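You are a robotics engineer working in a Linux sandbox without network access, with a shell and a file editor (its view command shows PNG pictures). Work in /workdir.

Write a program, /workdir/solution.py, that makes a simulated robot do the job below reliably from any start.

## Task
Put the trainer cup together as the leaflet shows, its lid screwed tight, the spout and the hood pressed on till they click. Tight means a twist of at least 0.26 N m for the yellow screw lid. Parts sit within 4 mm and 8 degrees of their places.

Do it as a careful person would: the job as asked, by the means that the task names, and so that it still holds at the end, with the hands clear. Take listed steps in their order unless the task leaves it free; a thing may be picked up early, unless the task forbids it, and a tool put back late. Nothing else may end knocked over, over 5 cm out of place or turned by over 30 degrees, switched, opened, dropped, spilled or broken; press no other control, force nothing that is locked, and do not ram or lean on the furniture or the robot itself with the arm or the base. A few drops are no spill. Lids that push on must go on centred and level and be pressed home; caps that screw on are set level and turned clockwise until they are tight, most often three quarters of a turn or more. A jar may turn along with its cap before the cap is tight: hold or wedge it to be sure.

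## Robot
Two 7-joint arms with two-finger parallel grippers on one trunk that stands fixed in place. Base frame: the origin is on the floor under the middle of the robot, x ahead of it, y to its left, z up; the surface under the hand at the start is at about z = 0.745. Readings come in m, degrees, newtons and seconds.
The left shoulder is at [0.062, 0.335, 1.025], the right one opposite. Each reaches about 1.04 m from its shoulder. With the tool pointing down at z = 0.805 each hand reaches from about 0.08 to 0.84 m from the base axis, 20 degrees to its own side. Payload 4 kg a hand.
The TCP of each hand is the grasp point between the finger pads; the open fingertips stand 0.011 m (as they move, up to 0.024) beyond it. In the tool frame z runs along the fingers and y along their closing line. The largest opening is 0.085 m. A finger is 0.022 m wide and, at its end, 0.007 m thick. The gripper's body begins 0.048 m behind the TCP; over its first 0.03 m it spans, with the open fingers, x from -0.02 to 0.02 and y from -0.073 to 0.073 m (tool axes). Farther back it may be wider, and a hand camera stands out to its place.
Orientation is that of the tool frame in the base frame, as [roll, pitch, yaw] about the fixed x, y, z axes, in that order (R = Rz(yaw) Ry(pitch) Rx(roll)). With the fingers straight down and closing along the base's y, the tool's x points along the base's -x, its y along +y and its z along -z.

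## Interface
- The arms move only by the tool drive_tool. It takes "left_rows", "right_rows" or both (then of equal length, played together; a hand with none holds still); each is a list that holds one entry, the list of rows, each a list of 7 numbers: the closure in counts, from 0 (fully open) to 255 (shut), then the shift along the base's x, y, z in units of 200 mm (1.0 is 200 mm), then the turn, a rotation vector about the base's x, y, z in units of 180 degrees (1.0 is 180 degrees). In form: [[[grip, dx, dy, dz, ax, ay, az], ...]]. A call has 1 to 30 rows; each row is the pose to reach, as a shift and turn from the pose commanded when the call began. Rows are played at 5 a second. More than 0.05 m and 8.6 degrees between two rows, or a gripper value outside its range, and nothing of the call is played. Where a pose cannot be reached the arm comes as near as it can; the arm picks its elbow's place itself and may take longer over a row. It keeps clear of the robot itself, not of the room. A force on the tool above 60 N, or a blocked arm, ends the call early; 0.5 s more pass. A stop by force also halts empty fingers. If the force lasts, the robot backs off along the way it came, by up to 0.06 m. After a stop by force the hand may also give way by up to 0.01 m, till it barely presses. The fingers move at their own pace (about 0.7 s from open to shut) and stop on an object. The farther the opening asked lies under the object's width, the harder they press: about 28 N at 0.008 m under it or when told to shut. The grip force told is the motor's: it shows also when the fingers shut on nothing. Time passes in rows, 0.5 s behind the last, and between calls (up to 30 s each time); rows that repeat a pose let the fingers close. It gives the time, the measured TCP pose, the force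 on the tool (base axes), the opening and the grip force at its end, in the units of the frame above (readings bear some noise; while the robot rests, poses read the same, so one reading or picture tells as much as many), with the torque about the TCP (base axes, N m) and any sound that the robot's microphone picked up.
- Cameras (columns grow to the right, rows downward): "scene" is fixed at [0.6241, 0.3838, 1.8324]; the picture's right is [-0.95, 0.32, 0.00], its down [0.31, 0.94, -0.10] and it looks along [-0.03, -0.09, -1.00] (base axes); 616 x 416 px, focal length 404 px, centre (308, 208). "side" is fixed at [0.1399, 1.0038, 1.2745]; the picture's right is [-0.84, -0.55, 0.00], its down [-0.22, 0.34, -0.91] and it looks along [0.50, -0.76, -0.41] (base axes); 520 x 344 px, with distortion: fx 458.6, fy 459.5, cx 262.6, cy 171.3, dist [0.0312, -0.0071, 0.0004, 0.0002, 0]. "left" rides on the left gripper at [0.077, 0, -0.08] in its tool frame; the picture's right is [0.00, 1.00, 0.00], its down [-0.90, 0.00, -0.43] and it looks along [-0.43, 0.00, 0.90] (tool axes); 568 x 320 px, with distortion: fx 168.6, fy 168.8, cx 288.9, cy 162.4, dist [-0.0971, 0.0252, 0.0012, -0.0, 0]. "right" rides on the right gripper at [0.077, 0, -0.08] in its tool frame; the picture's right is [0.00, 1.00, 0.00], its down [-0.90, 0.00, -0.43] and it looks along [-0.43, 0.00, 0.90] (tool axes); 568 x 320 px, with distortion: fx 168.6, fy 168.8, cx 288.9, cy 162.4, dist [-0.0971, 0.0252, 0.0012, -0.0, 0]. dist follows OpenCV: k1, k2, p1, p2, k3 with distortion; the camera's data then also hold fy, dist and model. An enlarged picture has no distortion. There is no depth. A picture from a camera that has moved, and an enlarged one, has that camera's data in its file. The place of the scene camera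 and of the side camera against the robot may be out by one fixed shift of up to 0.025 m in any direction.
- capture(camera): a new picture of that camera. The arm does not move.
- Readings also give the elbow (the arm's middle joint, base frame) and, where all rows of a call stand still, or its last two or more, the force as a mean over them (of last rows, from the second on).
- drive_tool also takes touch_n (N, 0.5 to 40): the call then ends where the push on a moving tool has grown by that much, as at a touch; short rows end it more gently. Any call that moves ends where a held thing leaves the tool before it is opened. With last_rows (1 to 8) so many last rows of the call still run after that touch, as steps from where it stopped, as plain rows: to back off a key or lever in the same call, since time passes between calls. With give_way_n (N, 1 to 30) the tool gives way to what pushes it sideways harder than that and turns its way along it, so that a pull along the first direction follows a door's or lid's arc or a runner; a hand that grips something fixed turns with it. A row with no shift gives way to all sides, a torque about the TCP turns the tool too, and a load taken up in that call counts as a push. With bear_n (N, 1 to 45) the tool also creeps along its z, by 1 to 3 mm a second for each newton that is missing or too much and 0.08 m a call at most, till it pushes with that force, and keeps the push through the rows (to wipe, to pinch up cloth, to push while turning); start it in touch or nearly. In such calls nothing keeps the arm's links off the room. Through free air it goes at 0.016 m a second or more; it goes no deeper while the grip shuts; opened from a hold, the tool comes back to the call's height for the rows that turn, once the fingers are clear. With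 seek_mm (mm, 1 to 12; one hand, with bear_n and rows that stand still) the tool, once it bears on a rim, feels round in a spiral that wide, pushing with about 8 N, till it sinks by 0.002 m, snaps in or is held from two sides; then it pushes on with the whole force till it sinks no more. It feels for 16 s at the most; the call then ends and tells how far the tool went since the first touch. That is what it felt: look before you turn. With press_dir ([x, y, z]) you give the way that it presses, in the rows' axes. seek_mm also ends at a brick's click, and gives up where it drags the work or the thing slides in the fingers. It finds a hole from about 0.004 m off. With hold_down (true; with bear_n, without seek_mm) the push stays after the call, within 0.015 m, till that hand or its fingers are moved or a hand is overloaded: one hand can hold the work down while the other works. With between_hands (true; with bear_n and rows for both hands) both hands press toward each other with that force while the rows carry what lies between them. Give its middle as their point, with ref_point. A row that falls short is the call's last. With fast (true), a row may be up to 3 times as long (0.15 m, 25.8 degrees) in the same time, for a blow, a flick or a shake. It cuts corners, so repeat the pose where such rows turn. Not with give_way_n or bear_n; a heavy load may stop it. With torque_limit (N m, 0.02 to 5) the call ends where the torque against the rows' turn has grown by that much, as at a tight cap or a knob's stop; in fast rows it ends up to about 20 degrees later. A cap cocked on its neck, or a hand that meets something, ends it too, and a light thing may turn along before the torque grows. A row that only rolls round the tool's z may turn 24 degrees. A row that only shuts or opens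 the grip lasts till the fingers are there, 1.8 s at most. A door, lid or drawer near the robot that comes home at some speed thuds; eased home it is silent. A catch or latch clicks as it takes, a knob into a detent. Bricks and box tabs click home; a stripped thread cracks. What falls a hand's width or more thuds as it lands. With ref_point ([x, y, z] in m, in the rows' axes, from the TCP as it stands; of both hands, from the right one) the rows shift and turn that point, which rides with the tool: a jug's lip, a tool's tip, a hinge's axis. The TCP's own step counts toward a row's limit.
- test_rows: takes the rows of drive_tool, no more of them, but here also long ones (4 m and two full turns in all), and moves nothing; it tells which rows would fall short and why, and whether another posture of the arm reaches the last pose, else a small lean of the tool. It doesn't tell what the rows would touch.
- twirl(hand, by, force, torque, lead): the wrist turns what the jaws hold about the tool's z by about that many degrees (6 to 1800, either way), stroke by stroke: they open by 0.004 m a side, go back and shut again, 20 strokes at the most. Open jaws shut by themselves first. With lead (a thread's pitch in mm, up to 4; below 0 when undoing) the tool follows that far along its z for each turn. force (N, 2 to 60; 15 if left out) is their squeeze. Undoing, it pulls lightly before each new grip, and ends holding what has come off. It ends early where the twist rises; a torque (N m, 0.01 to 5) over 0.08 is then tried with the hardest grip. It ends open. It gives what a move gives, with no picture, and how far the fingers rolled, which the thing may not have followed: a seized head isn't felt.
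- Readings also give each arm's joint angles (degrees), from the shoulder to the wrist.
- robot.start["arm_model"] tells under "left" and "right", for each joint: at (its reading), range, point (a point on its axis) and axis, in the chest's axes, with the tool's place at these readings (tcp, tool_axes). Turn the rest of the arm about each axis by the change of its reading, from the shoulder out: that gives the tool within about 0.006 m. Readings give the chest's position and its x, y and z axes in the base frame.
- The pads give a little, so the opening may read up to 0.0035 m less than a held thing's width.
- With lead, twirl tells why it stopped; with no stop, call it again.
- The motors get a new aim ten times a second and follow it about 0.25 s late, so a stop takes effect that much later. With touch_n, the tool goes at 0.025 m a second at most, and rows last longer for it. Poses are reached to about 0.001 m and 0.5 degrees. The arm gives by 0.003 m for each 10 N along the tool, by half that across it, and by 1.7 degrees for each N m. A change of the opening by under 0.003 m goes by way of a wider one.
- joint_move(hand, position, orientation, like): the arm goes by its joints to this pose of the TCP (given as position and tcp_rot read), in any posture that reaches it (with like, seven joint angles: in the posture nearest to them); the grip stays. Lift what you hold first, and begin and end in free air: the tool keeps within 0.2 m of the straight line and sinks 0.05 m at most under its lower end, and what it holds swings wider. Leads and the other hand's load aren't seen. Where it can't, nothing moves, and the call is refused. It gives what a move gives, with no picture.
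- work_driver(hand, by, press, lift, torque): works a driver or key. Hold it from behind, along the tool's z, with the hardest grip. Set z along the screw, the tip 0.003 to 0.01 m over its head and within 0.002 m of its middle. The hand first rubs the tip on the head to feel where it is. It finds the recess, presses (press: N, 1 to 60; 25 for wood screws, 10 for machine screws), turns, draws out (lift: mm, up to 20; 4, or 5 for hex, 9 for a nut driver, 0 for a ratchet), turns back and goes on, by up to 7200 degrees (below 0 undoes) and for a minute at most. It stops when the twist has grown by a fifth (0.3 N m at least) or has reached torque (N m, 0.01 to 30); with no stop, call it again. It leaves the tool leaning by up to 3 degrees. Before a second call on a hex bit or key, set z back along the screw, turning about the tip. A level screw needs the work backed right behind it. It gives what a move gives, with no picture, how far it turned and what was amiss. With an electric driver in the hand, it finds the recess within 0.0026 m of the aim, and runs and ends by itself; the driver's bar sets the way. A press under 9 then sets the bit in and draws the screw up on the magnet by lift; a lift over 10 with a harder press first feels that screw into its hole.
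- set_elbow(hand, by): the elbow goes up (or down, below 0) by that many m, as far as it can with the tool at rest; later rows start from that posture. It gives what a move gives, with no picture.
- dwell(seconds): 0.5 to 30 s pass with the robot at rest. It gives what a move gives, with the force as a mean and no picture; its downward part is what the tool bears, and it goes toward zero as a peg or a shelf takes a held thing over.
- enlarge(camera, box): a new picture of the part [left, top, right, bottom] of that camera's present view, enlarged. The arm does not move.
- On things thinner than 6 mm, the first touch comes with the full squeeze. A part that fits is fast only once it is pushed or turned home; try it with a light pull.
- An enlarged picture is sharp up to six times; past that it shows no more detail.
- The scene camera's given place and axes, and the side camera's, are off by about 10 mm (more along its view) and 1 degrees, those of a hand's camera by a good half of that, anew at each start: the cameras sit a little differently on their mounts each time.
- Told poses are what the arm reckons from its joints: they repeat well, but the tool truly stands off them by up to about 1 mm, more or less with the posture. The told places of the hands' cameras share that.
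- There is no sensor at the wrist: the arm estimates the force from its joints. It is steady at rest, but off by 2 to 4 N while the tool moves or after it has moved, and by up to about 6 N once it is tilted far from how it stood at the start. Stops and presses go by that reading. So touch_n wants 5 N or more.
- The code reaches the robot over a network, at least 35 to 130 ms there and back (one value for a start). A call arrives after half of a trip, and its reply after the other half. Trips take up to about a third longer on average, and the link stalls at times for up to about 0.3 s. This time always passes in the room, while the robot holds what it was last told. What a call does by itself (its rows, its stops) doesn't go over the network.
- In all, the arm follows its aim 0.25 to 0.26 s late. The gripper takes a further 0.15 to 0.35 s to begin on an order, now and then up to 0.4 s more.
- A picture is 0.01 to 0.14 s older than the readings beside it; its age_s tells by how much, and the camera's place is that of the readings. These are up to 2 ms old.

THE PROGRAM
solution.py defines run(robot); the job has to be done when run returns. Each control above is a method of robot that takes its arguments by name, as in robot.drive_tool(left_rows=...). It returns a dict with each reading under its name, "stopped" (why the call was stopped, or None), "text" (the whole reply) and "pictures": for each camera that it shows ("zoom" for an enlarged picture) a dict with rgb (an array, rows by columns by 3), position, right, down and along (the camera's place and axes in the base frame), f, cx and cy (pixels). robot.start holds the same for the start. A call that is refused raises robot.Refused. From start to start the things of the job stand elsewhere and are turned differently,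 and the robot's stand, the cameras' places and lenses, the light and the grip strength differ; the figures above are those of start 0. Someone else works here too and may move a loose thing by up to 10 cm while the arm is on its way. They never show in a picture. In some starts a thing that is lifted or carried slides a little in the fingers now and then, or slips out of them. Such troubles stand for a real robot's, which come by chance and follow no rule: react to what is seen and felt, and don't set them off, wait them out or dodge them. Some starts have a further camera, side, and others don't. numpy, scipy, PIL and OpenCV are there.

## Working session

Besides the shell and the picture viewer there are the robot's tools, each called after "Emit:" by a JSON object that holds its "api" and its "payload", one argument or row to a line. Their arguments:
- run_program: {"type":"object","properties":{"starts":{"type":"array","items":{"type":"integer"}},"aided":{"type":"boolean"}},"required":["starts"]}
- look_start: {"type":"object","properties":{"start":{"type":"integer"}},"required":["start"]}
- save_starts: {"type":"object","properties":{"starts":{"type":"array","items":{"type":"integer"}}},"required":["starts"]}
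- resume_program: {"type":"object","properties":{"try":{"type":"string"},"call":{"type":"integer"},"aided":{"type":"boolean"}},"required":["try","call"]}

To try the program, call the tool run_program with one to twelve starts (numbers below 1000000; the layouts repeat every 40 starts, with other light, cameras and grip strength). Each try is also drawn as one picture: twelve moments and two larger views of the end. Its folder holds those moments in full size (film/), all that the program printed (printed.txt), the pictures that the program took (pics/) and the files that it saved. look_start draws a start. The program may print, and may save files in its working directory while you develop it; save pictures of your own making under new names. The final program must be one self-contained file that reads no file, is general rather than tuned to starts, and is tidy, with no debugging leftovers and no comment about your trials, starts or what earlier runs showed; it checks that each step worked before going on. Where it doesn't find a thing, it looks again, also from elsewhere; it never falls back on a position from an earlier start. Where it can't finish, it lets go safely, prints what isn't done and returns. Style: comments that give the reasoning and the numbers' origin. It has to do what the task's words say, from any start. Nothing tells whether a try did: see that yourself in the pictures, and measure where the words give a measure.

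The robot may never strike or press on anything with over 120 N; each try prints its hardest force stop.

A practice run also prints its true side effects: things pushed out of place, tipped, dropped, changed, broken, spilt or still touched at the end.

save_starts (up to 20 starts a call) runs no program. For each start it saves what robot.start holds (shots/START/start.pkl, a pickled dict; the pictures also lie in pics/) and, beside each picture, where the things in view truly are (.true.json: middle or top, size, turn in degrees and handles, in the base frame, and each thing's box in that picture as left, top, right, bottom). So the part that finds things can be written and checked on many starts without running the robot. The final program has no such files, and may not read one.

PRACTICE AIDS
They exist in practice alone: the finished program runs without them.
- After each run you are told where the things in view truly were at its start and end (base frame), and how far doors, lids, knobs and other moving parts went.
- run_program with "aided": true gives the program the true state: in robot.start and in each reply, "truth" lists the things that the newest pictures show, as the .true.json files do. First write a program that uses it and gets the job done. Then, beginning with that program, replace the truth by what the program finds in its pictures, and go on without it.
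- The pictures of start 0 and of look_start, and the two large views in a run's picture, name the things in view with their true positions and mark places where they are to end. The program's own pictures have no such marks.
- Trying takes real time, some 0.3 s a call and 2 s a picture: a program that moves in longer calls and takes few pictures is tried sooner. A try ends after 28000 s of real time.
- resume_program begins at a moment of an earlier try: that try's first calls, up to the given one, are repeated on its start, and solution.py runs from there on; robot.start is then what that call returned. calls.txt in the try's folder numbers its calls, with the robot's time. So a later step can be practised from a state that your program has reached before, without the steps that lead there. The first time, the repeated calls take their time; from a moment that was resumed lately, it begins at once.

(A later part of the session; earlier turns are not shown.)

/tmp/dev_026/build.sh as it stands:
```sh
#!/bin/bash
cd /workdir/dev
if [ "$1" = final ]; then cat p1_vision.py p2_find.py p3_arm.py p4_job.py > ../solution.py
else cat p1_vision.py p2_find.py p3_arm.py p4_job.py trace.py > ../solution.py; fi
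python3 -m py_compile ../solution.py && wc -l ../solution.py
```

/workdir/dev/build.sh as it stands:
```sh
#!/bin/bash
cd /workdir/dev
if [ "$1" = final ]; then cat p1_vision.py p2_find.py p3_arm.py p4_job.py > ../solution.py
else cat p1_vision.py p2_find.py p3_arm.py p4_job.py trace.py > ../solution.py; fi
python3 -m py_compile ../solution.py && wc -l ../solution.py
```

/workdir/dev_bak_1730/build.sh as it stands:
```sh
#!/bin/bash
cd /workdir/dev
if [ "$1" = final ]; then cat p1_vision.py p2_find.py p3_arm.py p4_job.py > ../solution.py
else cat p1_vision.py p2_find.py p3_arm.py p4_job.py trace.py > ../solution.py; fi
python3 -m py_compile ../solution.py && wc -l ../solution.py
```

Emit:
{"api": "run_program", "payload": {
  "starts": [103,104,105,106,107,108,109,110,111,112,113,93],
  "aided": true
}}

```text
start 103: the program ran to its end; ended at 110 s after 63 calls; force stops 0; side effects: none; picture: runs/030_start103/film.png
truly, at the start (base frame, m): blue trainer cup middle [0.57, 0.237, 0.799], turned -77.0 degrees; orange handle ring middle [0.522, 0.402, 0.775], turned -85.0 degrees; green fruit basket middle [0.509, 0.54, 0.78], turned -36.0 degrees; white inner straw middle [0.611, 0.451, 0.813], turned 92.0 degrees; pink seal ring middle [0.425, 0.148, 0.751], turned -112.0 degrees; yellow screw lid middle [0.473, 0.239, 0.767], turned -129.0 degrees; teal spout middle [0.42, -0.003, 0.763], turned 9.0 degrees; purple hood middle [0.592, -0.066, 0.768], turned 53.0 degrees; white tray middle [0.561, 0.065, 0.751], turned -90.0 degrees; cream tray middle [0.565, 0.495, 0.764], turned -88.0 degrees
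truly, at the end (base frame, m): blue trainer cup middle [0.28, 0.215, 0.799], turned -2.0 degrees; orange handle ring middle [0.28, 0.215, 0.809], turned -1.0 degrees; green fruit basket middle [0.509, 0.54, 0.78], turned -36.0 degrees; white inner straw middle [0.611, 0.451, 0.813], turned 92.0 degrees; pink seal ring middle [0.425, 0.148, 0.751], turned -112.0 degrees; yellow screw lid middle [0.473, 0.239, 0.767], turned -129.0 degrees; teal spout middle [0.42, -0.003, 0.763], turned 9.0 degrees; purple hood middle [0.592, -0.066, 0.768], turned 53.0 degrees; white tray middle [0.561, 0.065, 0.751], turned -90.0 degrees; cream tray middle [0.565, 0.495, 0.764], turned -88.0 degrees

    step()
    ~~~~^^
  File "solution.py", line 1345, in <lambda>
    yield f"putting on the {part.name}", lambda part=part: self.join(part)
                                                           ~~~~~~~~~^^^^^^
  File "solution.py", line 1450, in g
    r=f(s,*a,**k)
  File "solution.py", line 1239, in join
    if not self.sits(part):
           ~~~~~~~~~^^^^^^
  File "solution.py", line 1450, in g
    r=f(s,*a,**k)
  File "solution.py", line 1220, in sits
    self.seated += [part] * good
                   ~~~~~~~^~~~~~
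TypeError: can't multiply sequence by non-int of type 'numpy.bool'

real 202 cpu 9

start 104: the program ran to its end; ended at 118 s after 69 calls; force stops 0; side effects: none; picture: runs/030_start104/film.png
truly, at the start (base frame, m): blue trainer cup middle [0.581, 0.417, 0.799], turned 179.0 degrees; orange handle ring middle [0.452, 0.579, 0.775], turned 142.0 degrees; green fruit basket middle [0.519, 0.267, 0.777], turned 34.0 degrees; white inner straw middle [0.604, 0.531, 0.813], turned 95.0 degrees; pink seal ring middle [0.528, 0.081, 0.755], turned -4.0 degrees; yellow screw lid middle [0.45, 0.401, 0.767], turned -59.0 degrees; teal spout middle [0.445, 0.301, 0.763], turned -51.0 degrees; purple hood middle [0.516, -0.023, 0.768], turned -96.0 degrees; white tray middle [0.561, 0.115, 0.751], turned -90.0 degrees; cream tray middle [0.556, 0.572, 0.764], turned -85.0 degrees
truly, at the end (base frame, m): blue trainer cup middle [0.283, 0.21, 0.799], turned -2.0 degrees; orange handle ring middle [0.284, 0.209, 0.809], turned 179.0 degrees; green fruit basket middle [0.519, 0.267, 0.777], turned 34.0 degrees; white inner straw middle [0.604, 0.531, 0.813], turned 95.0 degrees; pink seal ring middle [0.528, 0.081, 0.755], turned -4.0 degrees; yellow screw lid middle [0.45, 0.401, 0.767], turned -59.0 degrees; teal spout middle [0.445, 0.301, 0.763], turned -51.0 degrees; purple hood middle [0.516, -0.023, 0.768], turned -96.0 degrees; white tray middle [0.561, 0.115, 0.751], turned -90.0 degrees

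    step()
    ~~~~^^
  File "solution.py", line 1345, in <lambda>
    yield f"putting on the {part.name}", lambda part=part: self.join(part)
                                                           ~~~~~~~~~^^^^^^
  File "solution.py", line 1450, in g
    r=f(s,*a,**k)
  File "solution.py", line 1239, in join
    if not self.sits(part):
           ~~~~~~~~~^^^^^^
  File "solution.py", line 1450, in g
    r=f(s,*a,**k)
  File "solution.py", line 1220, in sits
    self.seated += [part] * good
                   ~~~~~~~^~~~~~
TypeError: can't multiply sequence by non-int of type 'numpy.bool'

real 210 cpu 9

start 105: the program ran to its end; ended at 109 s after 64 calls; force stops 0; side effects: none; picture: runs/030_start105/film.png
truly, at the start (base frame, m): blue trainer cup middle [0.672, 0.261, 0.799], turned 71.0 degrees; orange handle ring middle [0.537, 0.256, 0.773], turned -78.0 degrees; green fruit basket middle [0.573, 0.476, 0.78], turned 166.0 degrees; white inner straw middle [0.69, 0.4, 0.813], turned 87.0 degrees; pink seal ring middle [0.757, -0.128, 0.751], turned -30.0 degrees; yellow screw lid middle [0.629, 0.063, 0.771], turned 106.0 degrees; teal spout middle [0.586, -0.047, 0.767], turned 90.0 degrees; purple hood middle [0.644, -0.112, 0.768], turned -42.0 degrees; cream tray middle [0.647, 0.447, 0.764], turned -93.0 degrees; white tray middle [0.661, 0.015, 0.751], turned -90.0 degrees; trainer cup leaflet middle [0.886, 0.196, 0.878], turned -89.0 degrees
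truly, at the end (base frame, m): blue trainer cup middle [0.383, 0.209, 0.799], turned -1.0 degrees; orange handle ring middle [0.384, 0.209, 0.809], turned -1.0 degrees; green fruit basket middle [0.573, 0.476, 0.78], turned 166.0 degrees; white inner straw middle [0.69, 0.4, 0.813], turned 87.0 degrees; pink seal ring middle [0.757, -0.128, 0.751], turned -30.0 degrees; yellow screw lid middle [0.629, 0.063, 0.771], turned 106.0 degrees; teal spout middle [0.586, -0.047, 0.767], turned 90.0 degrees; purple hood middle [0.644, -0.112, 0.768], turned -42.0 degrees; white tray middle [0.661, 0.015, 0.751], turned -90.0 degrees; cream tray middle [0.647, 0.447, 0.764], turned -93.0 degrees

    step()
    ~~~~^^
  File "solution.py", line 1345, in <lambda>
    yield f"putting on the {part.name}", lambda part=part: self.join(part)
                                                           ~~~~~~~~~^^^^^^
  File "solution.py", line 1450, in g
    r=f(s,*a,**k)
  File "solution.py", line 1239, in join
    if not self.sits(part):
           ~~~~~~~~~^^^^^^
  File "solution.py", line 1450, in g
    r=f(s,*a,**k)
  File "solution.py", line 1220, in sits
    self.seated += [part] * good
                   ~~~~~~~^~~~~~
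TypeError: can't multiply sequence by non-int of type 'numpy.bool'

real 195 cpu 9

start 106: the program ran to its end; ended at 108 s after 63 calls; force stops 0; side effects: none; picture: runs/030_start106/film.png
truly, at the start (base frame, m): blue trainer cup middle [0.54, 0.208, 0.799], turned -44.0 degrees; orange handle ring middle [0.493, 0.469, 0.775], turned -18.0 degrees; green fruit basket middle [0.608, 0.299, 0.777], turned -82.0 degrees; white inner straw middle [0.632, 0.402, 0.813], turned 90.0 degrees; pink seal ring middle [0.529, 0.081, 0.755], turned 110.0 degrees; yellow screw lid middle [0.466, -0.035, 0.767], turned -165.0 degrees; teal spout middle [0.462, 0.04, 0.763], turned 42.0 degrees; purple hood middle [0.645, 0.052, 0.772], turned -61.0 degrees; white tray middle [0.611, 0.015, 0.751], turned -90.0 degrees; cream tray middle [0.587, 0.447, 0.764], turned -90.0 degrees
truly, at the end (base frame, m): blue trainer cup middle [0.32, 0.234, 0.799], turned 0.0 degrees; orange handle ring middle [0.321, 0.234, 0.809], turned -1.0 degrees; green fruit basket middle [0.608, 0.299, 0.777], turned -82.0 degrees; white inner straw middle [0.632, 0.402, 0.813], turned 90.0 degrees; pink seal ring middle [0.529, 0.081, 0.755], turned 110.0 degrees; yellow screw lid middle [0.466, -0.035, 0.767], turned -165.0 degrees; teal spout middle [0.462, 0.04, 0.763], turned 42.0 degrees; purple hood middle [0.645, 0.052, 0.772], turned -61.0 degrees; white tray middle [0.611, 0.015, 0.751], turned -90.0 degrees; cream tray middle [0.587, 0.447, 0.764], turned -90.0 degrees

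    step()
    ~~~~^^
  File "solution.py", line 1345, in <lambda>
    yield f"putting on the {part.name}", lambda part=part: self.join(part)
                                                           ~~~~~~~~~^^^^^^
  File "solution.py", line 1450, in g
    r=f(s,*a,**k)
  File "solution.py", line 1239, in join
    if not self.sits(part):
           ~~~~~~~~~^^^^^^
  File "solution.py", line 1450, in g
    r=f(s,*a,**k)
  File "solution.py", line 1220, in sits
    self.seated += [part] * good
                   ~~~~~~~^~~~~~
TypeError: can't multiply sequence by non-int of type 'numpy.bool'

real 207 cpu 10

start 107: the program ran to its end; ended at 159 s after 90 calls; force stops 0; side effects: none; picture: runs/030_start107/film.png
truly, at the start (base frame, m): blue trainer cup middle [0.743, 0.259, 0.799], turned 89.0 degrees; orange handle ring middle [0.758, 0.365, 0.773], turned 12.0 degrees; green fruit basket middle [0.558, 0.364, 0.777], turned 157.0 degrees; white inner straw middle [0.733, 0.465, 0.813], turned 85.0 degrees; pink seal ring middle [0.565, 0.018, 0.751], turned -178.0 degrees; yellow screw lid middle [0.618, 0.263, 0.767], turned -143.0 degrees; teal spout middle [0.633, 0.143, 0.767], turned -21.0 degrees; purple hood middle [0.646, 0.076, 0.772], turned -111.0 degrees
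truly, at the end (base frame, m): blue trainer cup middle [0.412, 0.21, 0.799], turned -1.0 degrees; orange handle ring middle [0.412, 0.21, 0.809], turned -2.0 degrees; green fruit basket middle [0.558, 0.364, 0.777], turned 157.0 degrees; white inner straw middle [0.733, 0.465, 0.813], turned 85.0 degrees; pink seal ring middle [0.565, 0.018, 0.751], turned -178.0 degrees; yellow screw lid middle [0.618, 0.263, 0.767], turned -143.0 degrees; teal spout middle [0.633, 0.143, 0.767], turned -21.0 degrees; purple hood middle [0.646, 0.076, 0.772], turned -111.0 degrees; white tray middle [0.704, 0.061, 0.751], turned -95.0 degrees; cream tray middle [0.693, 0.514, 0.764], turned -95.0 degrees
While putting on the handle ring: the left hand was stopped in row 2 (left hand): the held thing left the tool; the commanded pose is now the measured one.

    step()
    ~~~~^^
  File "solution.py", line 1345, in <lambda>
    yield f"putting on the {part.name}", lambda part=part: self.join(part)
                                                           ~~~~~~~~~^^^^^^
  File "solution.py", line 1450, in g
    r=f(s,*a,**k)
  File "solution.py", line 1239, in join
    if not self.sits(part):
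           ~~~~~~~~~^^^^^^
  File "solution.py", line 1450, in g
    r=f(s,*a,**k)
  File "solution.py", line 1220, in sits
    self.seated += [part] * good
                   ~~~~~~~^~~~~~
TypeError: can't multiply sequence by non-int of type 'numpy.bool'

real 285 cpu 11

start 108: the program ran to its end; ended at 116 s after 69 calls; force stops 0; side effects: none; picture: runs/030_start108/film.png
truly, at the start (base frame, m): blue trainer cup middle [0.632, 0.408, 0.799], turned 175.0 degrees; orange handle ring middle [0.455, 0.625, 0.777], turned -91.0 degrees; green fruit basket middle [0.396, 0.472, 0.777], turned -66.0 degrees; white inner straw middle [0.546, 0.534, 0.813], turned 84.0 degrees; pink seal ring middle [0.606, 0.259, 0.751], turned -159.0 degrees; yellow screw lid middle [0.479, 0.14, 0.771], turned 63.0 degrees; teal spout middle [0.504, 0.047, 0.767], turned -37.0 degrees; purple hood middle [0.493, 0.387, 0.768], turned 8.0 degrees; white tray middle [0.556, 0.117, 0.751], turned -89.0 degrees; cream tray middle [0.505, 0.583, 0.764], turned -96.0 degrees
truly, at the end (base frame, m): blue trainer cup middle [0.279, 0.212, 0.799], turned -1.0 degrees; orange handle ring middle [0.279, 0.212, 0.809], turned 179.0 degrees; green fruit basket middle [0.396, 0.472, 0.777], turned -66.0 degrees; white inner straw middle [0.545, 0.534, 0.813], turned 84.0 degrees; pink seal ring middle [0.606, 0.259, 0.751], turned -159.0 degrees; yellow screw lid middle [0.479, 0.14, 0.771], turned 63.0 degrees; teal spout middle [0.504, 0.047, 0.767], turned -37.0 degrees; purple hood middle [0.493, 0.387, 0.768], turned 8.0 degrees; white tray middle [0.556, 0.117, 0.751], turned -89.0 degrees

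    step()
    ~~~~^^
  File "solution.py", line 1345, in <lambda>
    yield f"putting on the {part.name}", lambda part=part: self.join(part)
                                                           ~~~~~~~~~^^^^^^
  File "solution.py", line 1450, in g
    r=f(s,*a,**k)
  File "solution.py", line 1239, in join
    if not self.sits(part):
           ~~~~~~~~~^^^^^^
  File "solution.py", line 1450, in g
    r=f(s,*a,**k)
  File "solution.py", line 1220, in sits
    self.seated += [part] * good
                   ~~~~~~~^~~~~~
TypeError: can't multiply sequence by non-int of type 'numpy.bool'

real 194 cpu 8

start 109: the program ran to its end; ended at 111 s after 64 calls; force stops 0; side effects: none; picture: runs/030_start109/film.png
truly, at the start (base frame, m): blue trainer cup middle [0.62, 0.43, 0.799], turned -15.0 degrees; orange handle ring middle [0.521, 0.572, 0.775], turned 159.0 degrees; green fruit basket middle [0.578, 0.734, 0.777], turned 78.0 degrees; white inner straw middle [0.656, 0.55, 0.813], turned 90.0 degrees; pink seal ring middle [0.649, 0.332, 0.751], turned -51.0 degrees; yellow screw lid middle [0.626, 0.112, 0.771], turned 166.0 degrees; teal spout middle [0.486, 0.202, 0.763], turned -104.0 degrees; purple hood middle [0.499, 0.431, 0.768], turned 14.0 degrees; white tray middle [0.611, 0.165, 0.751], turned -90.0 degrees; cream tray middle [0.611, 0.595, 0.764], turned -90.0 degrees
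truly, at the end (base frame, m): blue trainer cup middle [0.29, 0.21, 0.799], turned 0.0 degrees; orange handle ring middle [0.289, 0.209, 0.809], turned -180.0 degrees; green fruit basket middle [0.578, 0.734, 0.777], turned 78.0 degrees; white inner straw middle [0.656, 0.55, 0.813], turned 90.0 degrees; pink seal ring middle [0.649, 0.332, 0.751], turned -51.0 degrees; yellow screw lid middle [0.626, 0.112, 0.771], turned 166.0 degrees; teal spout middle [0.486, 0.202, 0.763], turned -104.0 degrees; purple hood middle [0.499, 0.431, 0.768], turned 14.0 degrees; white tray middle [0.611, 0.165, 0.751], turned -90.0 degrees

    step()
    ~~~~^^
  File "solution.py", line 1345, in <lambda>
    yield f"putting on the {part.name}", lambda part=part: self.join(part)
                                                           ~~~~~~~~~^^^^^^
  File "solution.py", line 1450, in g
    r=f(s,*a,**k)
  File "solution.py", line 1239, in join
    if not self.sits(part):
           ~~~~~~~~~^^^^^^
  File "solution.py", line 1450, in g
    r=f(s,*a,**k)
  File "solution.py", line 1220, in sits
    self.seated += [part] * good
                   ~~~~~~~^~~~~~
TypeError: can't multiply sequence by non-int of type 'numpy.bool'

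real 190 cpu 9

start 110: the program ran to its end; ended at 131 s after 73 calls; force stops 0; side effects: none; picture: runs/030_start110/film.png
truly, at the start (base frame, m): blue trainer cup middle [0.567, 0.324, 0.799], turned -120.0 degrees; orange handle ring middle [0.645, 0.682, 0.775], turned 87.0 degrees; green fruit basket middle [0.517, 0.433, 0.777], turned 145.0 degrees; white inner straw middle [0.654, 0.565, 0.813], turned 90.0 degrees; pink seal ring middle [0.748, 0.192, 0.756], turned -152.0 degrees; yellow screw lid middle [0.607, 0.227, 0.771], turned 7.0 degrees; teal spout middle [0.798, 0.116, 0.763], turned 161.0 degrees; purple hood middle [0.52, 0.102, 0.768], turned 54.0 degrees; cream tray middle [0.609, 0.61, 0.764], turned -90.0 degrees
truly, at the end (base frame, m): blue trainer cup middle [0.364, 0.209, 0.799], turned -1.0 degrees; orange handle ring middle [0.364, 0.209, 0.809], turned -1.0 degrees; green fruit basket middle [0.517, 0.433, 0.777], turned 145.0 degrees; white inner straw middle [0.654, 0.565, 0.813], turned 90.0 degrees; pink seal ring middle [0.748, 0.192, 0.756], turned -152.0 degrees; yellow screw lid middle [0.607, 0.227, 0.771], turned 7.0 degrees; teal spout middle [0.798, 0.116, 0.763], turned 161.0 degrees; purple hood middle [0.52, 0.102, 0.768], turned 54.0 degrees; white tray middle [0.661, 0.165, 0.751], turned -90.0 degrees

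    step()
    ~~~~^^
  File "solution.py", line 1345, in <lambda>
    yield f"putting on the {part.name}", lambda part=part: self.join(part)
                                                           ~~~~~~~~~^^^^^^
  File "solution.py", line 1450, in g
    r=f(s,*a,**k)
  File "solution.py", line 1239, in join
    if not self.sits(part):
           ~~~~~~~~~^^^^^^
  File "solution.py", line 1450, in g
    r=f(s,*a,**k)
  File "solution.py", line 1220, in sits
    self.seated += [part] * good
                   ~~~~~~~^~~~~~
TypeError: can't multiply sequence by non-int of type 'numpy.bool'

real 249 cpu 10

start 111: the program ran to its end; ended at 113 s after 68 calls; force stops 0; side effects: none; picture: runs/030_start111/film.png
truly, at the start (base frame, m): blue trainer cup middle [0.599, 0.177, 0.799], turned 170.0 degrees; orange handle ring middle [0.522, 0.474, 0.775], turned 24.0 degrees; green fruit basket middle [0.685, 0.587, 0.777], turned -179.0 degrees; white inner straw middle [0.692, 0.384, 0.813], turned 83.0 degrees; pink seal ring middle [0.558, -0.125, 0.751], turned -69.0 degrees; yellow screw lid middle [0.631, 0.054, 0.771], turned 174.0 degrees; teal spout middle [0.801, -0.066, 0.763], turned 61.0 degrees; purple hood middle [0.692, -0.036, 0.772], turned 45.0 degrees; cream tray middle [0.652, 0.434, 0.764], turned -97.0 degrees
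truly, at the end (base frame, m): blue trainer cup middle [0.384, 0.209, 0.799], turned 4.0 degrees; orange handle ring middle [0.384, 0.209, 0.809], turned 5.0 degrees; green fruit basket middle [0.685, 0.587, 0.777], turned -179.0 degrees; white inner straw middle [0.692, 0.384, 0.813], turned 83.0 degrees; pink seal ring middle [0.558, -0.125, 0.751], turned -69.0 degrees; yellow screw lid middle [0.631, 0.054, 0.771], turned 174.0 degrees; teal spout middle [0.801, -0.066, 0.763], turned 61.0 degrees; purple hood middle [0.692, -0.036, 0.772], turned 45.0 degrees; white tray middle [0.661, 0.015, 0.751], turned -90.0 degrees; cream tray middle [0.652, 0.434, 0.764], turned -97.0 degrees

    step()
    ~~~~^^
  File "solution.py", line 1345, in <lambda>
    yield f"putting on the {part.name}", lambda part=part: self.join(part)
                                                           ~~~~~~~~~^^^^^^
  File "solution.py", line 1450, in g
    r=f(s,*a,**k)
  File "solution.py", line 1239, in join
    if not self.sits(part):
           ~~~~~~~~~^^^^^^
  File "solution.py", line 1450, in g
    r=f(s,*a,**k)
  File "solution.py", line 1220, in sits
    self.seated += [part] * good
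                   ~~~~~~~^~~~~~
TypeError: can't multiply sequence by non-int of type 'numpy.bool'

real 190 cpu 9

start 112: the program ran to its end; ended at 121 s after 78 calls; force stops 0; side effects: none; picture: runs/030_start112/film.png
truly, at the start (base frame, m): blue trainer cup middle [0.584, 0.267, 0.799], turned 91.0 degrees; orange handle ring middle [0.415, 0.401, 0.775], turned -161.0 degrees; green fruit basket middle [0.577, 0.631, 0.777], turned -10.0 degrees; white inner straw middle [0.606, 0.45, 0.813], turned 90.0 degrees; pink seal ring middle [0.594, 0.04, 0.755], turned 142.0 degrees; yellow screw lid middle [0.469, 0.247, 0.767], turned -179.0 degrees; teal spout middle [0.513, 0.319, 0.763], turned -57.0 degrees; purple hood middle [0.568, -0.058, 0.768], turned -156.0 degrees; white tray middle [0.554, 0.077, 0.751], turned -84.0 degrees; cream tray middle [0.561, 0.495, 0.764], turned -90.0 degrees
truly, at the end (base frame, m): blue trainer cup middle [0.285, 0.211, 0.799], turned -3.0 degrees; orange handle ring middle [0.285, 0.211, 0.809], turned 177.0 degrees; green fruit basket middle [0.577, 0.631, 0.777], turned -10.0 degrees; white inner straw middle [0.606, 0.45, 0.813], turned 90.0 degrees; pink seal ring middle [0.594, 0.04, 0.755], turned 142.0 degrees; yellow screw lid middle [0.469, 0.247, 0.767], turned -179.0 degrees; teal spout middle [0.513, 0.319, 0.763], turned -57.0 degrees; purple hood middle [0.568, -0.058, 0.768], turned -156.0 degrees; white tray middle [0.554, 0.077, 0.751], turned -84.0 degrees; cream tray middle [0.561, 0.495, 0.764], turned -90.0 degrees

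    step()
    ~~~~^^
  File "solution.py", line 1345, in <lambda>
    yield f"putting on the {part.name}", lambda part=part: self.join(part)
                                                           ~~~~~~~~~^^^^^^
  File "solution.py", line 1450, in g
    r=f(s,*a,**k)
  File "solution.py", line 1239, in join
    if not self.sits(part):
           ~~~~~~~~~^^^^^^
  File "solution.py", line 1450, in g
    r=f(s,*a,**k)
  File "solution.py", line 1220, in sits
    self.seated += [part] * good
                   ~~~~~~~^~~~~~
TypeError: can't multiply sequence by non-int of type 'numpy.bool'

real 224 cpu 9

start 113: the program ran to its end; ended at 106 s after 63 calls; force stops 0; side effects: none; picture: runs/030_start113/film.png
truly, at the start (base frame, m): blue trainer cup middle [0.568, 0.265, 0.799], turned 10.0 degrees; orange handle ring middle [0.512, 0.606, 0.775], turned 149.0 degrees; green fruit basket middle [0.551, 0.366, 0.777], turned 52.0 degrees; white inner straw middle [0.683, 0.515, 0.813], turned 81.0 degrees; pink seal ring middle [0.577, 0.16, 0.755], turned 66.0 degrees; yellow screw lid middle [0.506, 0.059, 0.767], turned 110.0 degrees; teal spout middle [0.639, 0.152, 0.767], turned -80.0 degrees; purple hood middle [0.79, 0.029, 0.768], turned 75.0 degrees
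truly, at the end (base frame, m): blue trainer cup middle [0.359, 0.211, 0.799], turned 0.0 degrees; orange handle ring middle [0.358, 0.211, 0.809], turned 180.0 degrees; green fruit basket middle [0.551, 0.366, 0.777], turned 52.0 degrees; white inner straw middle [0.683, 0.515, 0.813], turned 81.0 degrees; pink seal ring middle [0.577, 0.16, 0.755], turned 66.0 degrees; yellow screw lid middle [0.506, 0.059, 0.767], turned 110.0 degrees; teal spout middle [0.639, 0.152, 0.767], turned -80.0 degrees; purple hood middle [0.79, 0.029, 0.768], turned 75.0 degrees; white tray middle [0.657, 0.11, 0.751], turned -93.0 degrees

    step()
    ~~~~^^
  File "solution.py", line 1345, in <lambda>
    yield f"putting on the {part.name}", lambda part=part: self.join(part)
                                                           ~~~~~~~~~^^^^^^
  File "solution.py", line 1450, in g
    r=f(s,*a,**k)
  File "solution.py", line 1239, in join
    if not self.sits(part):
           ~~~~~~~~~^^^^^^
  File "solution.py", line 1450, in g
    r=f(s,*a,**k)
  File "solution.py", line 1220, in sits
    self.seated += [part] * good
                   ~~~~~~~^~~~~~
TypeError: can't multiply sequence by non-int of type 'numpy.bool'

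real 197 cpu 10

start 93: the program ran to its end; ended at 127 s after 74 calls; force stops 0; side effects: none; picture: runs/030_start93/film.png
truly, at the start (base frame, m): blue trainer cup middle [0.558, 0.266, 0.799], turned -128.0 degrees; orange handle ring middle [0.471, 0.488, 0.775], turned 15.0 degrees; green fruit basket middle [0.452, 0.236, 0.777], turned -5.0 degrees; white inner straw middle [0.604, 0.434, 0.813], turned 99.0 degrees; pink seal ring middle [0.426, -0.061, 0.754], turned -35.0 degrees; yellow screw lid middle [0.505, -0.018, 0.771], turned 90.0 degrees; teal spout middle [0.645, 0.227, 0.763], turned -112.0 degrees; purple hood middle [0.536, -0.126, 0.768], turned 167.0 degrees; cream tray middle [0.553, 0.471, 0.764], turned -81.0 degrees; white tray middle [0.555, 0.027, 0.751], turned -90.0 degrees; trainer cup leaflet middle [0.792, 0.231, 0.878], turned -90.0 degrees
truly, at the end (base frame, m): blue trainer cup middle [0.284, 0.211, 0.799], turned -2.0 degrees; orange handle ring middle [0.284, 0.211, 0.809], turned -2.0 degrees; green fruit basket middle [0.452, 0.236, 0.777], turned -5.0 degrees; white inner straw middle [0.604, 0.434, 0.813], turned 99.0 degrees; pink seal ring middle [0.426, -0.061, 0.754], turned -35.0 degrees; yellow screw lid middle [0.505, -0.018, 0.771], turned 90.0 degrees; teal spout middle [0.645, 0.227, 0.763], turned -112.0 degrees; purple hood middle [0.536, -0.126, 0.768], turned 167.0 degrees; white tray middle [0.555, 0.027, 0.751], turned -90.0 degrees; cream tray middle [0.553, 0.471, 0.764], turned -81.0 degrees

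    step()
    ~~~~^^
  File "solution.py", line 1345, in <lambda>
    yield f"putting on the {part.name}", lambda part=part: self.join(part)
                                                           ~~~~~~~~~^^^^^^
  File "solution.py", line 1450, in g
    r=f(s,*a,**k)
  File "solution.py", line 1239, in join
    if not self.sits(part):
           ~~~~~~~~~^^^^^^
  File "solution.py", line 1450, in g
    r=f(s,*a,**k)
  File "solution.py", line 1220, in sits
    self.seated += [part] * good
                   ~~~~~~~^~~~~~
TypeError: can't multiply sequence by non-int of type 'numpy.bool'

real 219 cpu 9
```

```bash
cd /workdir && python3 - <<'EOF'
p='dev/p4_job.py'; s=open(p).read()
s=s.replace('''        self.seated += [part] * good
''','''        if good:
            self.seated.append(part)
''')
open(p,'w').write(s)
EOF
dev/build.sh; grep -v "cam \[" runs/030_start107/trace.txt | cut -c1-230 | awk '/> pick handle/{p=1} p' | head -70
```

```text
1465 ../solution.py
  93.6 #47    > pick handle ring
  93.6 #47     > plan_grip handle ring
  93.6 #47     < plan_grip [757. 365. 812.] b3 t10
  97.6 #48     . drive l 16  [757.2 365.4 901.8] o73.9 g0 F [0.9 1.1 0.6] q [-3 53  0 50 -1 67  1]   
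  97.6 #49     locate handle ring True [759.4 363.1 746.7] lean 2 err[ 1.1 -0.9  1.8] tilt 2.0/0 yaw 12.0/12.0
  97.6 #49     locate fruit basket False [558.6 364.6 744.3] lean 0 err[ 0.5  0.6 -1.2] tilt 0.1/0
  97.6 #49     locate screw lid False [618.7 262.8 744.7] lean 0 err[ 0.7 -0.2 -0.3] tilt 0.1/0
  97.6 #50     FIT 10 ri0.87
  97.6 #50           handle ring [759.4 363.1 746. ] lean 2.5 err[ 1.  -0.8  1.2] tilt 2.5/0 yaw 12.1/12.0 
  97.6 #50     > plan_grip handle ring
  97.6 #50     < plan_grip [756. 366. 812.] b2 t11
  99.2 #51     . drive l 3  [755.8 363.7 830.4] o74.2 g0 F [1.1 0.9 0.7] q [-5 56 -1 57 -2 56  2]   
 101.0 #52     . drive l 6 {'touch_n': 6} [755.9 363.8 812.1] o73.9 g0 F [ 0.1 -0.4  0.7] q [-5 58 -1 58 -2 54  3]   
 101.0 #52     > close_on handle ring
 101.0 #53      FIT 11 ri0.86
 101.0 #53            handle ring [759.  364.3 746.3] lean 0.5 err[ 0.8 -0.5  1.4] tilt 0.5/0 yaw 12.6/12.0 
 102.7 #54      . drive l 2  [756.  363.8 812.5] o59.1 g31 F [ 0.1 -0.1  0.8] q [-5 58 -1 58 -2 54  3]   
 103.7 #55      . drive l 2  [756.  363.9 833.3] o50.5 g0 F [0.2 1.7 1.1] q [-5 56 -1 57 -2 56  2]   
 103.7 #55     < close_on True
 103.7 #55    > offer handle ring [0. 0. 0.]
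 104.7 #56     . drive l 18  [756.8 363.  850.6] o50.5 g0 F [2.8 1.7 3.1] q [-5 55 -1 57 -2 57  2]  stopped in row 2 (left hand): the held thing left the tool; the commanded pose is now the  
 104.7 #56    !  offer Trouble('the left hand was stopped in row 2 (left hand): the held thing left the tool; the commanded pose is now the measured one')
 104.7 #56   !  join Trouble('the left hand was stopped in row 2 (left hand): the held thing left the tool; the commanded pose is now the measured one')
 104.7 #56   > recover
 104.7 #56    > withdraw
 105.8 #57     . drive l 3  [754.6 363.8 866.6] o50.5 g0 F [ 1.3  0.8 -1. ] q [-5 54 -1 56 -2 60  2]   
 107.2 #58     . drive l 4  [ 754.7  363.7 1035.7] o50.2 g0 F [ 0.4  0.3 -0.3] q [-4 50 -1 31 -2 87  1]   
 110.5 #59     . joint l 0  [ 479.6  400.4 1039.8] o50.5 g0 F [2.1 0.6 0.8] q [-9 16  1 88  0 75  0]   
 110.5 #59    > park_right
 113.1 #60     . drive r 10  [ 399.6  -50.  1000.3] o68.3 g0 F [-3.5 -0.7  0.9] q [-18  40 -18 126 100 -70 -17] el [ 31. -42. 135.]  
 120.7 #61     . joint r 0  [ 319.6 -349.6  999.8] o68.3 g0 F [ 0.  -0.5 -0.7] q [-14  -3  -8 118  -1  64  36] el [  4. -33. 144.]  
 120.7 #61    > find_cup
 123.1 #62     . drive l 9  [ 488.5  240.1 1044.1] o50.2 g0 F [ 0.4 -0.2  1.6] q [  8  13  -6  92   4  67 -15]   
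 123.1 #65     FIT 12 cu0.58
 123.1 #65           cup [412.7 209.9 745. ] lean 0.0 err[ 0.7 -0.1  0. ] tilt 0.0/0 yaw 4.8/-1.0 
 123.1 #65    < find_cup True
 123.1 #65   > join handle ring
 131.0 #66    . joint r 0  [ 400.2  -49.9 1000.4] o68.3 g0 F [-3.5 -2.4  1.4] q [-17  40 -18 126  99 -71 -17] el [ 31. -41. 135.]  
 134.2 #67    . drive r 13  [412.1 105.1 825.9] o68.3 g0 F [-3.5 -1.2  1.6] q [  4  70 -21 115  75 -61   8] el [ 45. -31. 117.]  
 134.2 #67    > face_bear
 134.2 #67     > bear_angle
 134.2 #68      FIT 13 cu0.98
 134.2 #68            cup [412.6 208.7 745. ] lean 0.0 err[ 0.6 -1.3  0. ] tilt 0.0/0 yaw 4.8/-1.0 
 134.2 #68     < bear_angle np.float64(-1.327777777777778)
 134.2 #68    > pick handle ring
 134.2 #68     > plan_grip handle ring
 134.2 #68     < plan_grip [759. 362. 811.] b2 t10
 138.5 #69     . drive l 16  [758.6 361.8 901.1] o73.9 g0 F [-0.1 -0.3 -0.6] q [-4 54 -3 48  3 68 -1]   
 138.5 #70     locate handle ring True [759.  362.3 746.9] lean 1 err[ 1.7 -0.1  2. ] tilt 1.3/0 yaw 14.3/14.0
 138.5 #70     locate fruit basket False [558.6 364.6 744.3] lean 0 err[ 0.5  0.6 -1.2] tilt 0.1/0
 138.5 #70     locate screw lid False [618.7 262.8 744.7] lean 0 err[ 0.7 -0.2 -0.3] tilt 0.1/0
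 138.5 #71     FIT 14 ri0.81
 138.5 #71           handle ring [758.6 363.4 746.2] lean 0.2 err[1.5 0.4 1.3] tilt 0.2/0 yaw 12.8/14.0 
 138.5 #71     > plan_grip handle ring
 138.5 #71     < plan_grip [756. 363. 812.] b2 t10
 140.2 #72     . drive l 3  [755.4 361.9 830.8] o73.9 g0 F [1.1 0.3 1.2] q [-4 57 -3 56  3 57 -1]   
 142.0 #73     . drive l 6 {'touch_n': 6} [755.4 362.2 812.5] o73.9 g0 F [ 1.3 -0.8  0. ] q [-4 58 -3 57  3 55 -1]   
 142.0 #73     > close_on handle ring
 142.0 #74      FIT 15 ri0.91
 142.0 #74            handle ring [758.9 362.  746.6] lean 1.5 err[ 1.7 -0.4  1.7] tilt 1.5/0 yaw 14.6/14.0 
 144.2 #75      . drive l 2  [755.5 362.2 813. ] o58.7 g39 F [ 1.2 -0.8  0.1] q [-4 58 -3 57  3 55 -1]   
 145.2 #76      . drive l 2  [755.5 362.  832.6] o58.7 g38 F [1.9 1.9 0.8] q [-4 56 -3 56  3 57 -1]   
 145.2 #76     < close_on True
 145.2 #76    > offer handle ring [0. 0. 0.]
 149.4 #77     . drive l 18  [408.6 207.3 891.8] o58.7 g38 F [2.2 0.9 0.2] q [ 16  15  -7 123  10  33 -18]   
 149.4 #77     > bear_angle
 149.4 #78      FIT 16 cu0.99
 149.4 #78            cup [412.5 210.2 745. ] lean 0.0 err[0.5 0.2 0. ] tilt 0.0/0 yaw 4.8/-1.0 
 149.4 #78     < bear_angle np.float64(-1.1532447224394058)
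 149.4 #80     FIT 17 ri0.96 ri0.82 cu0.91 0.1s
```

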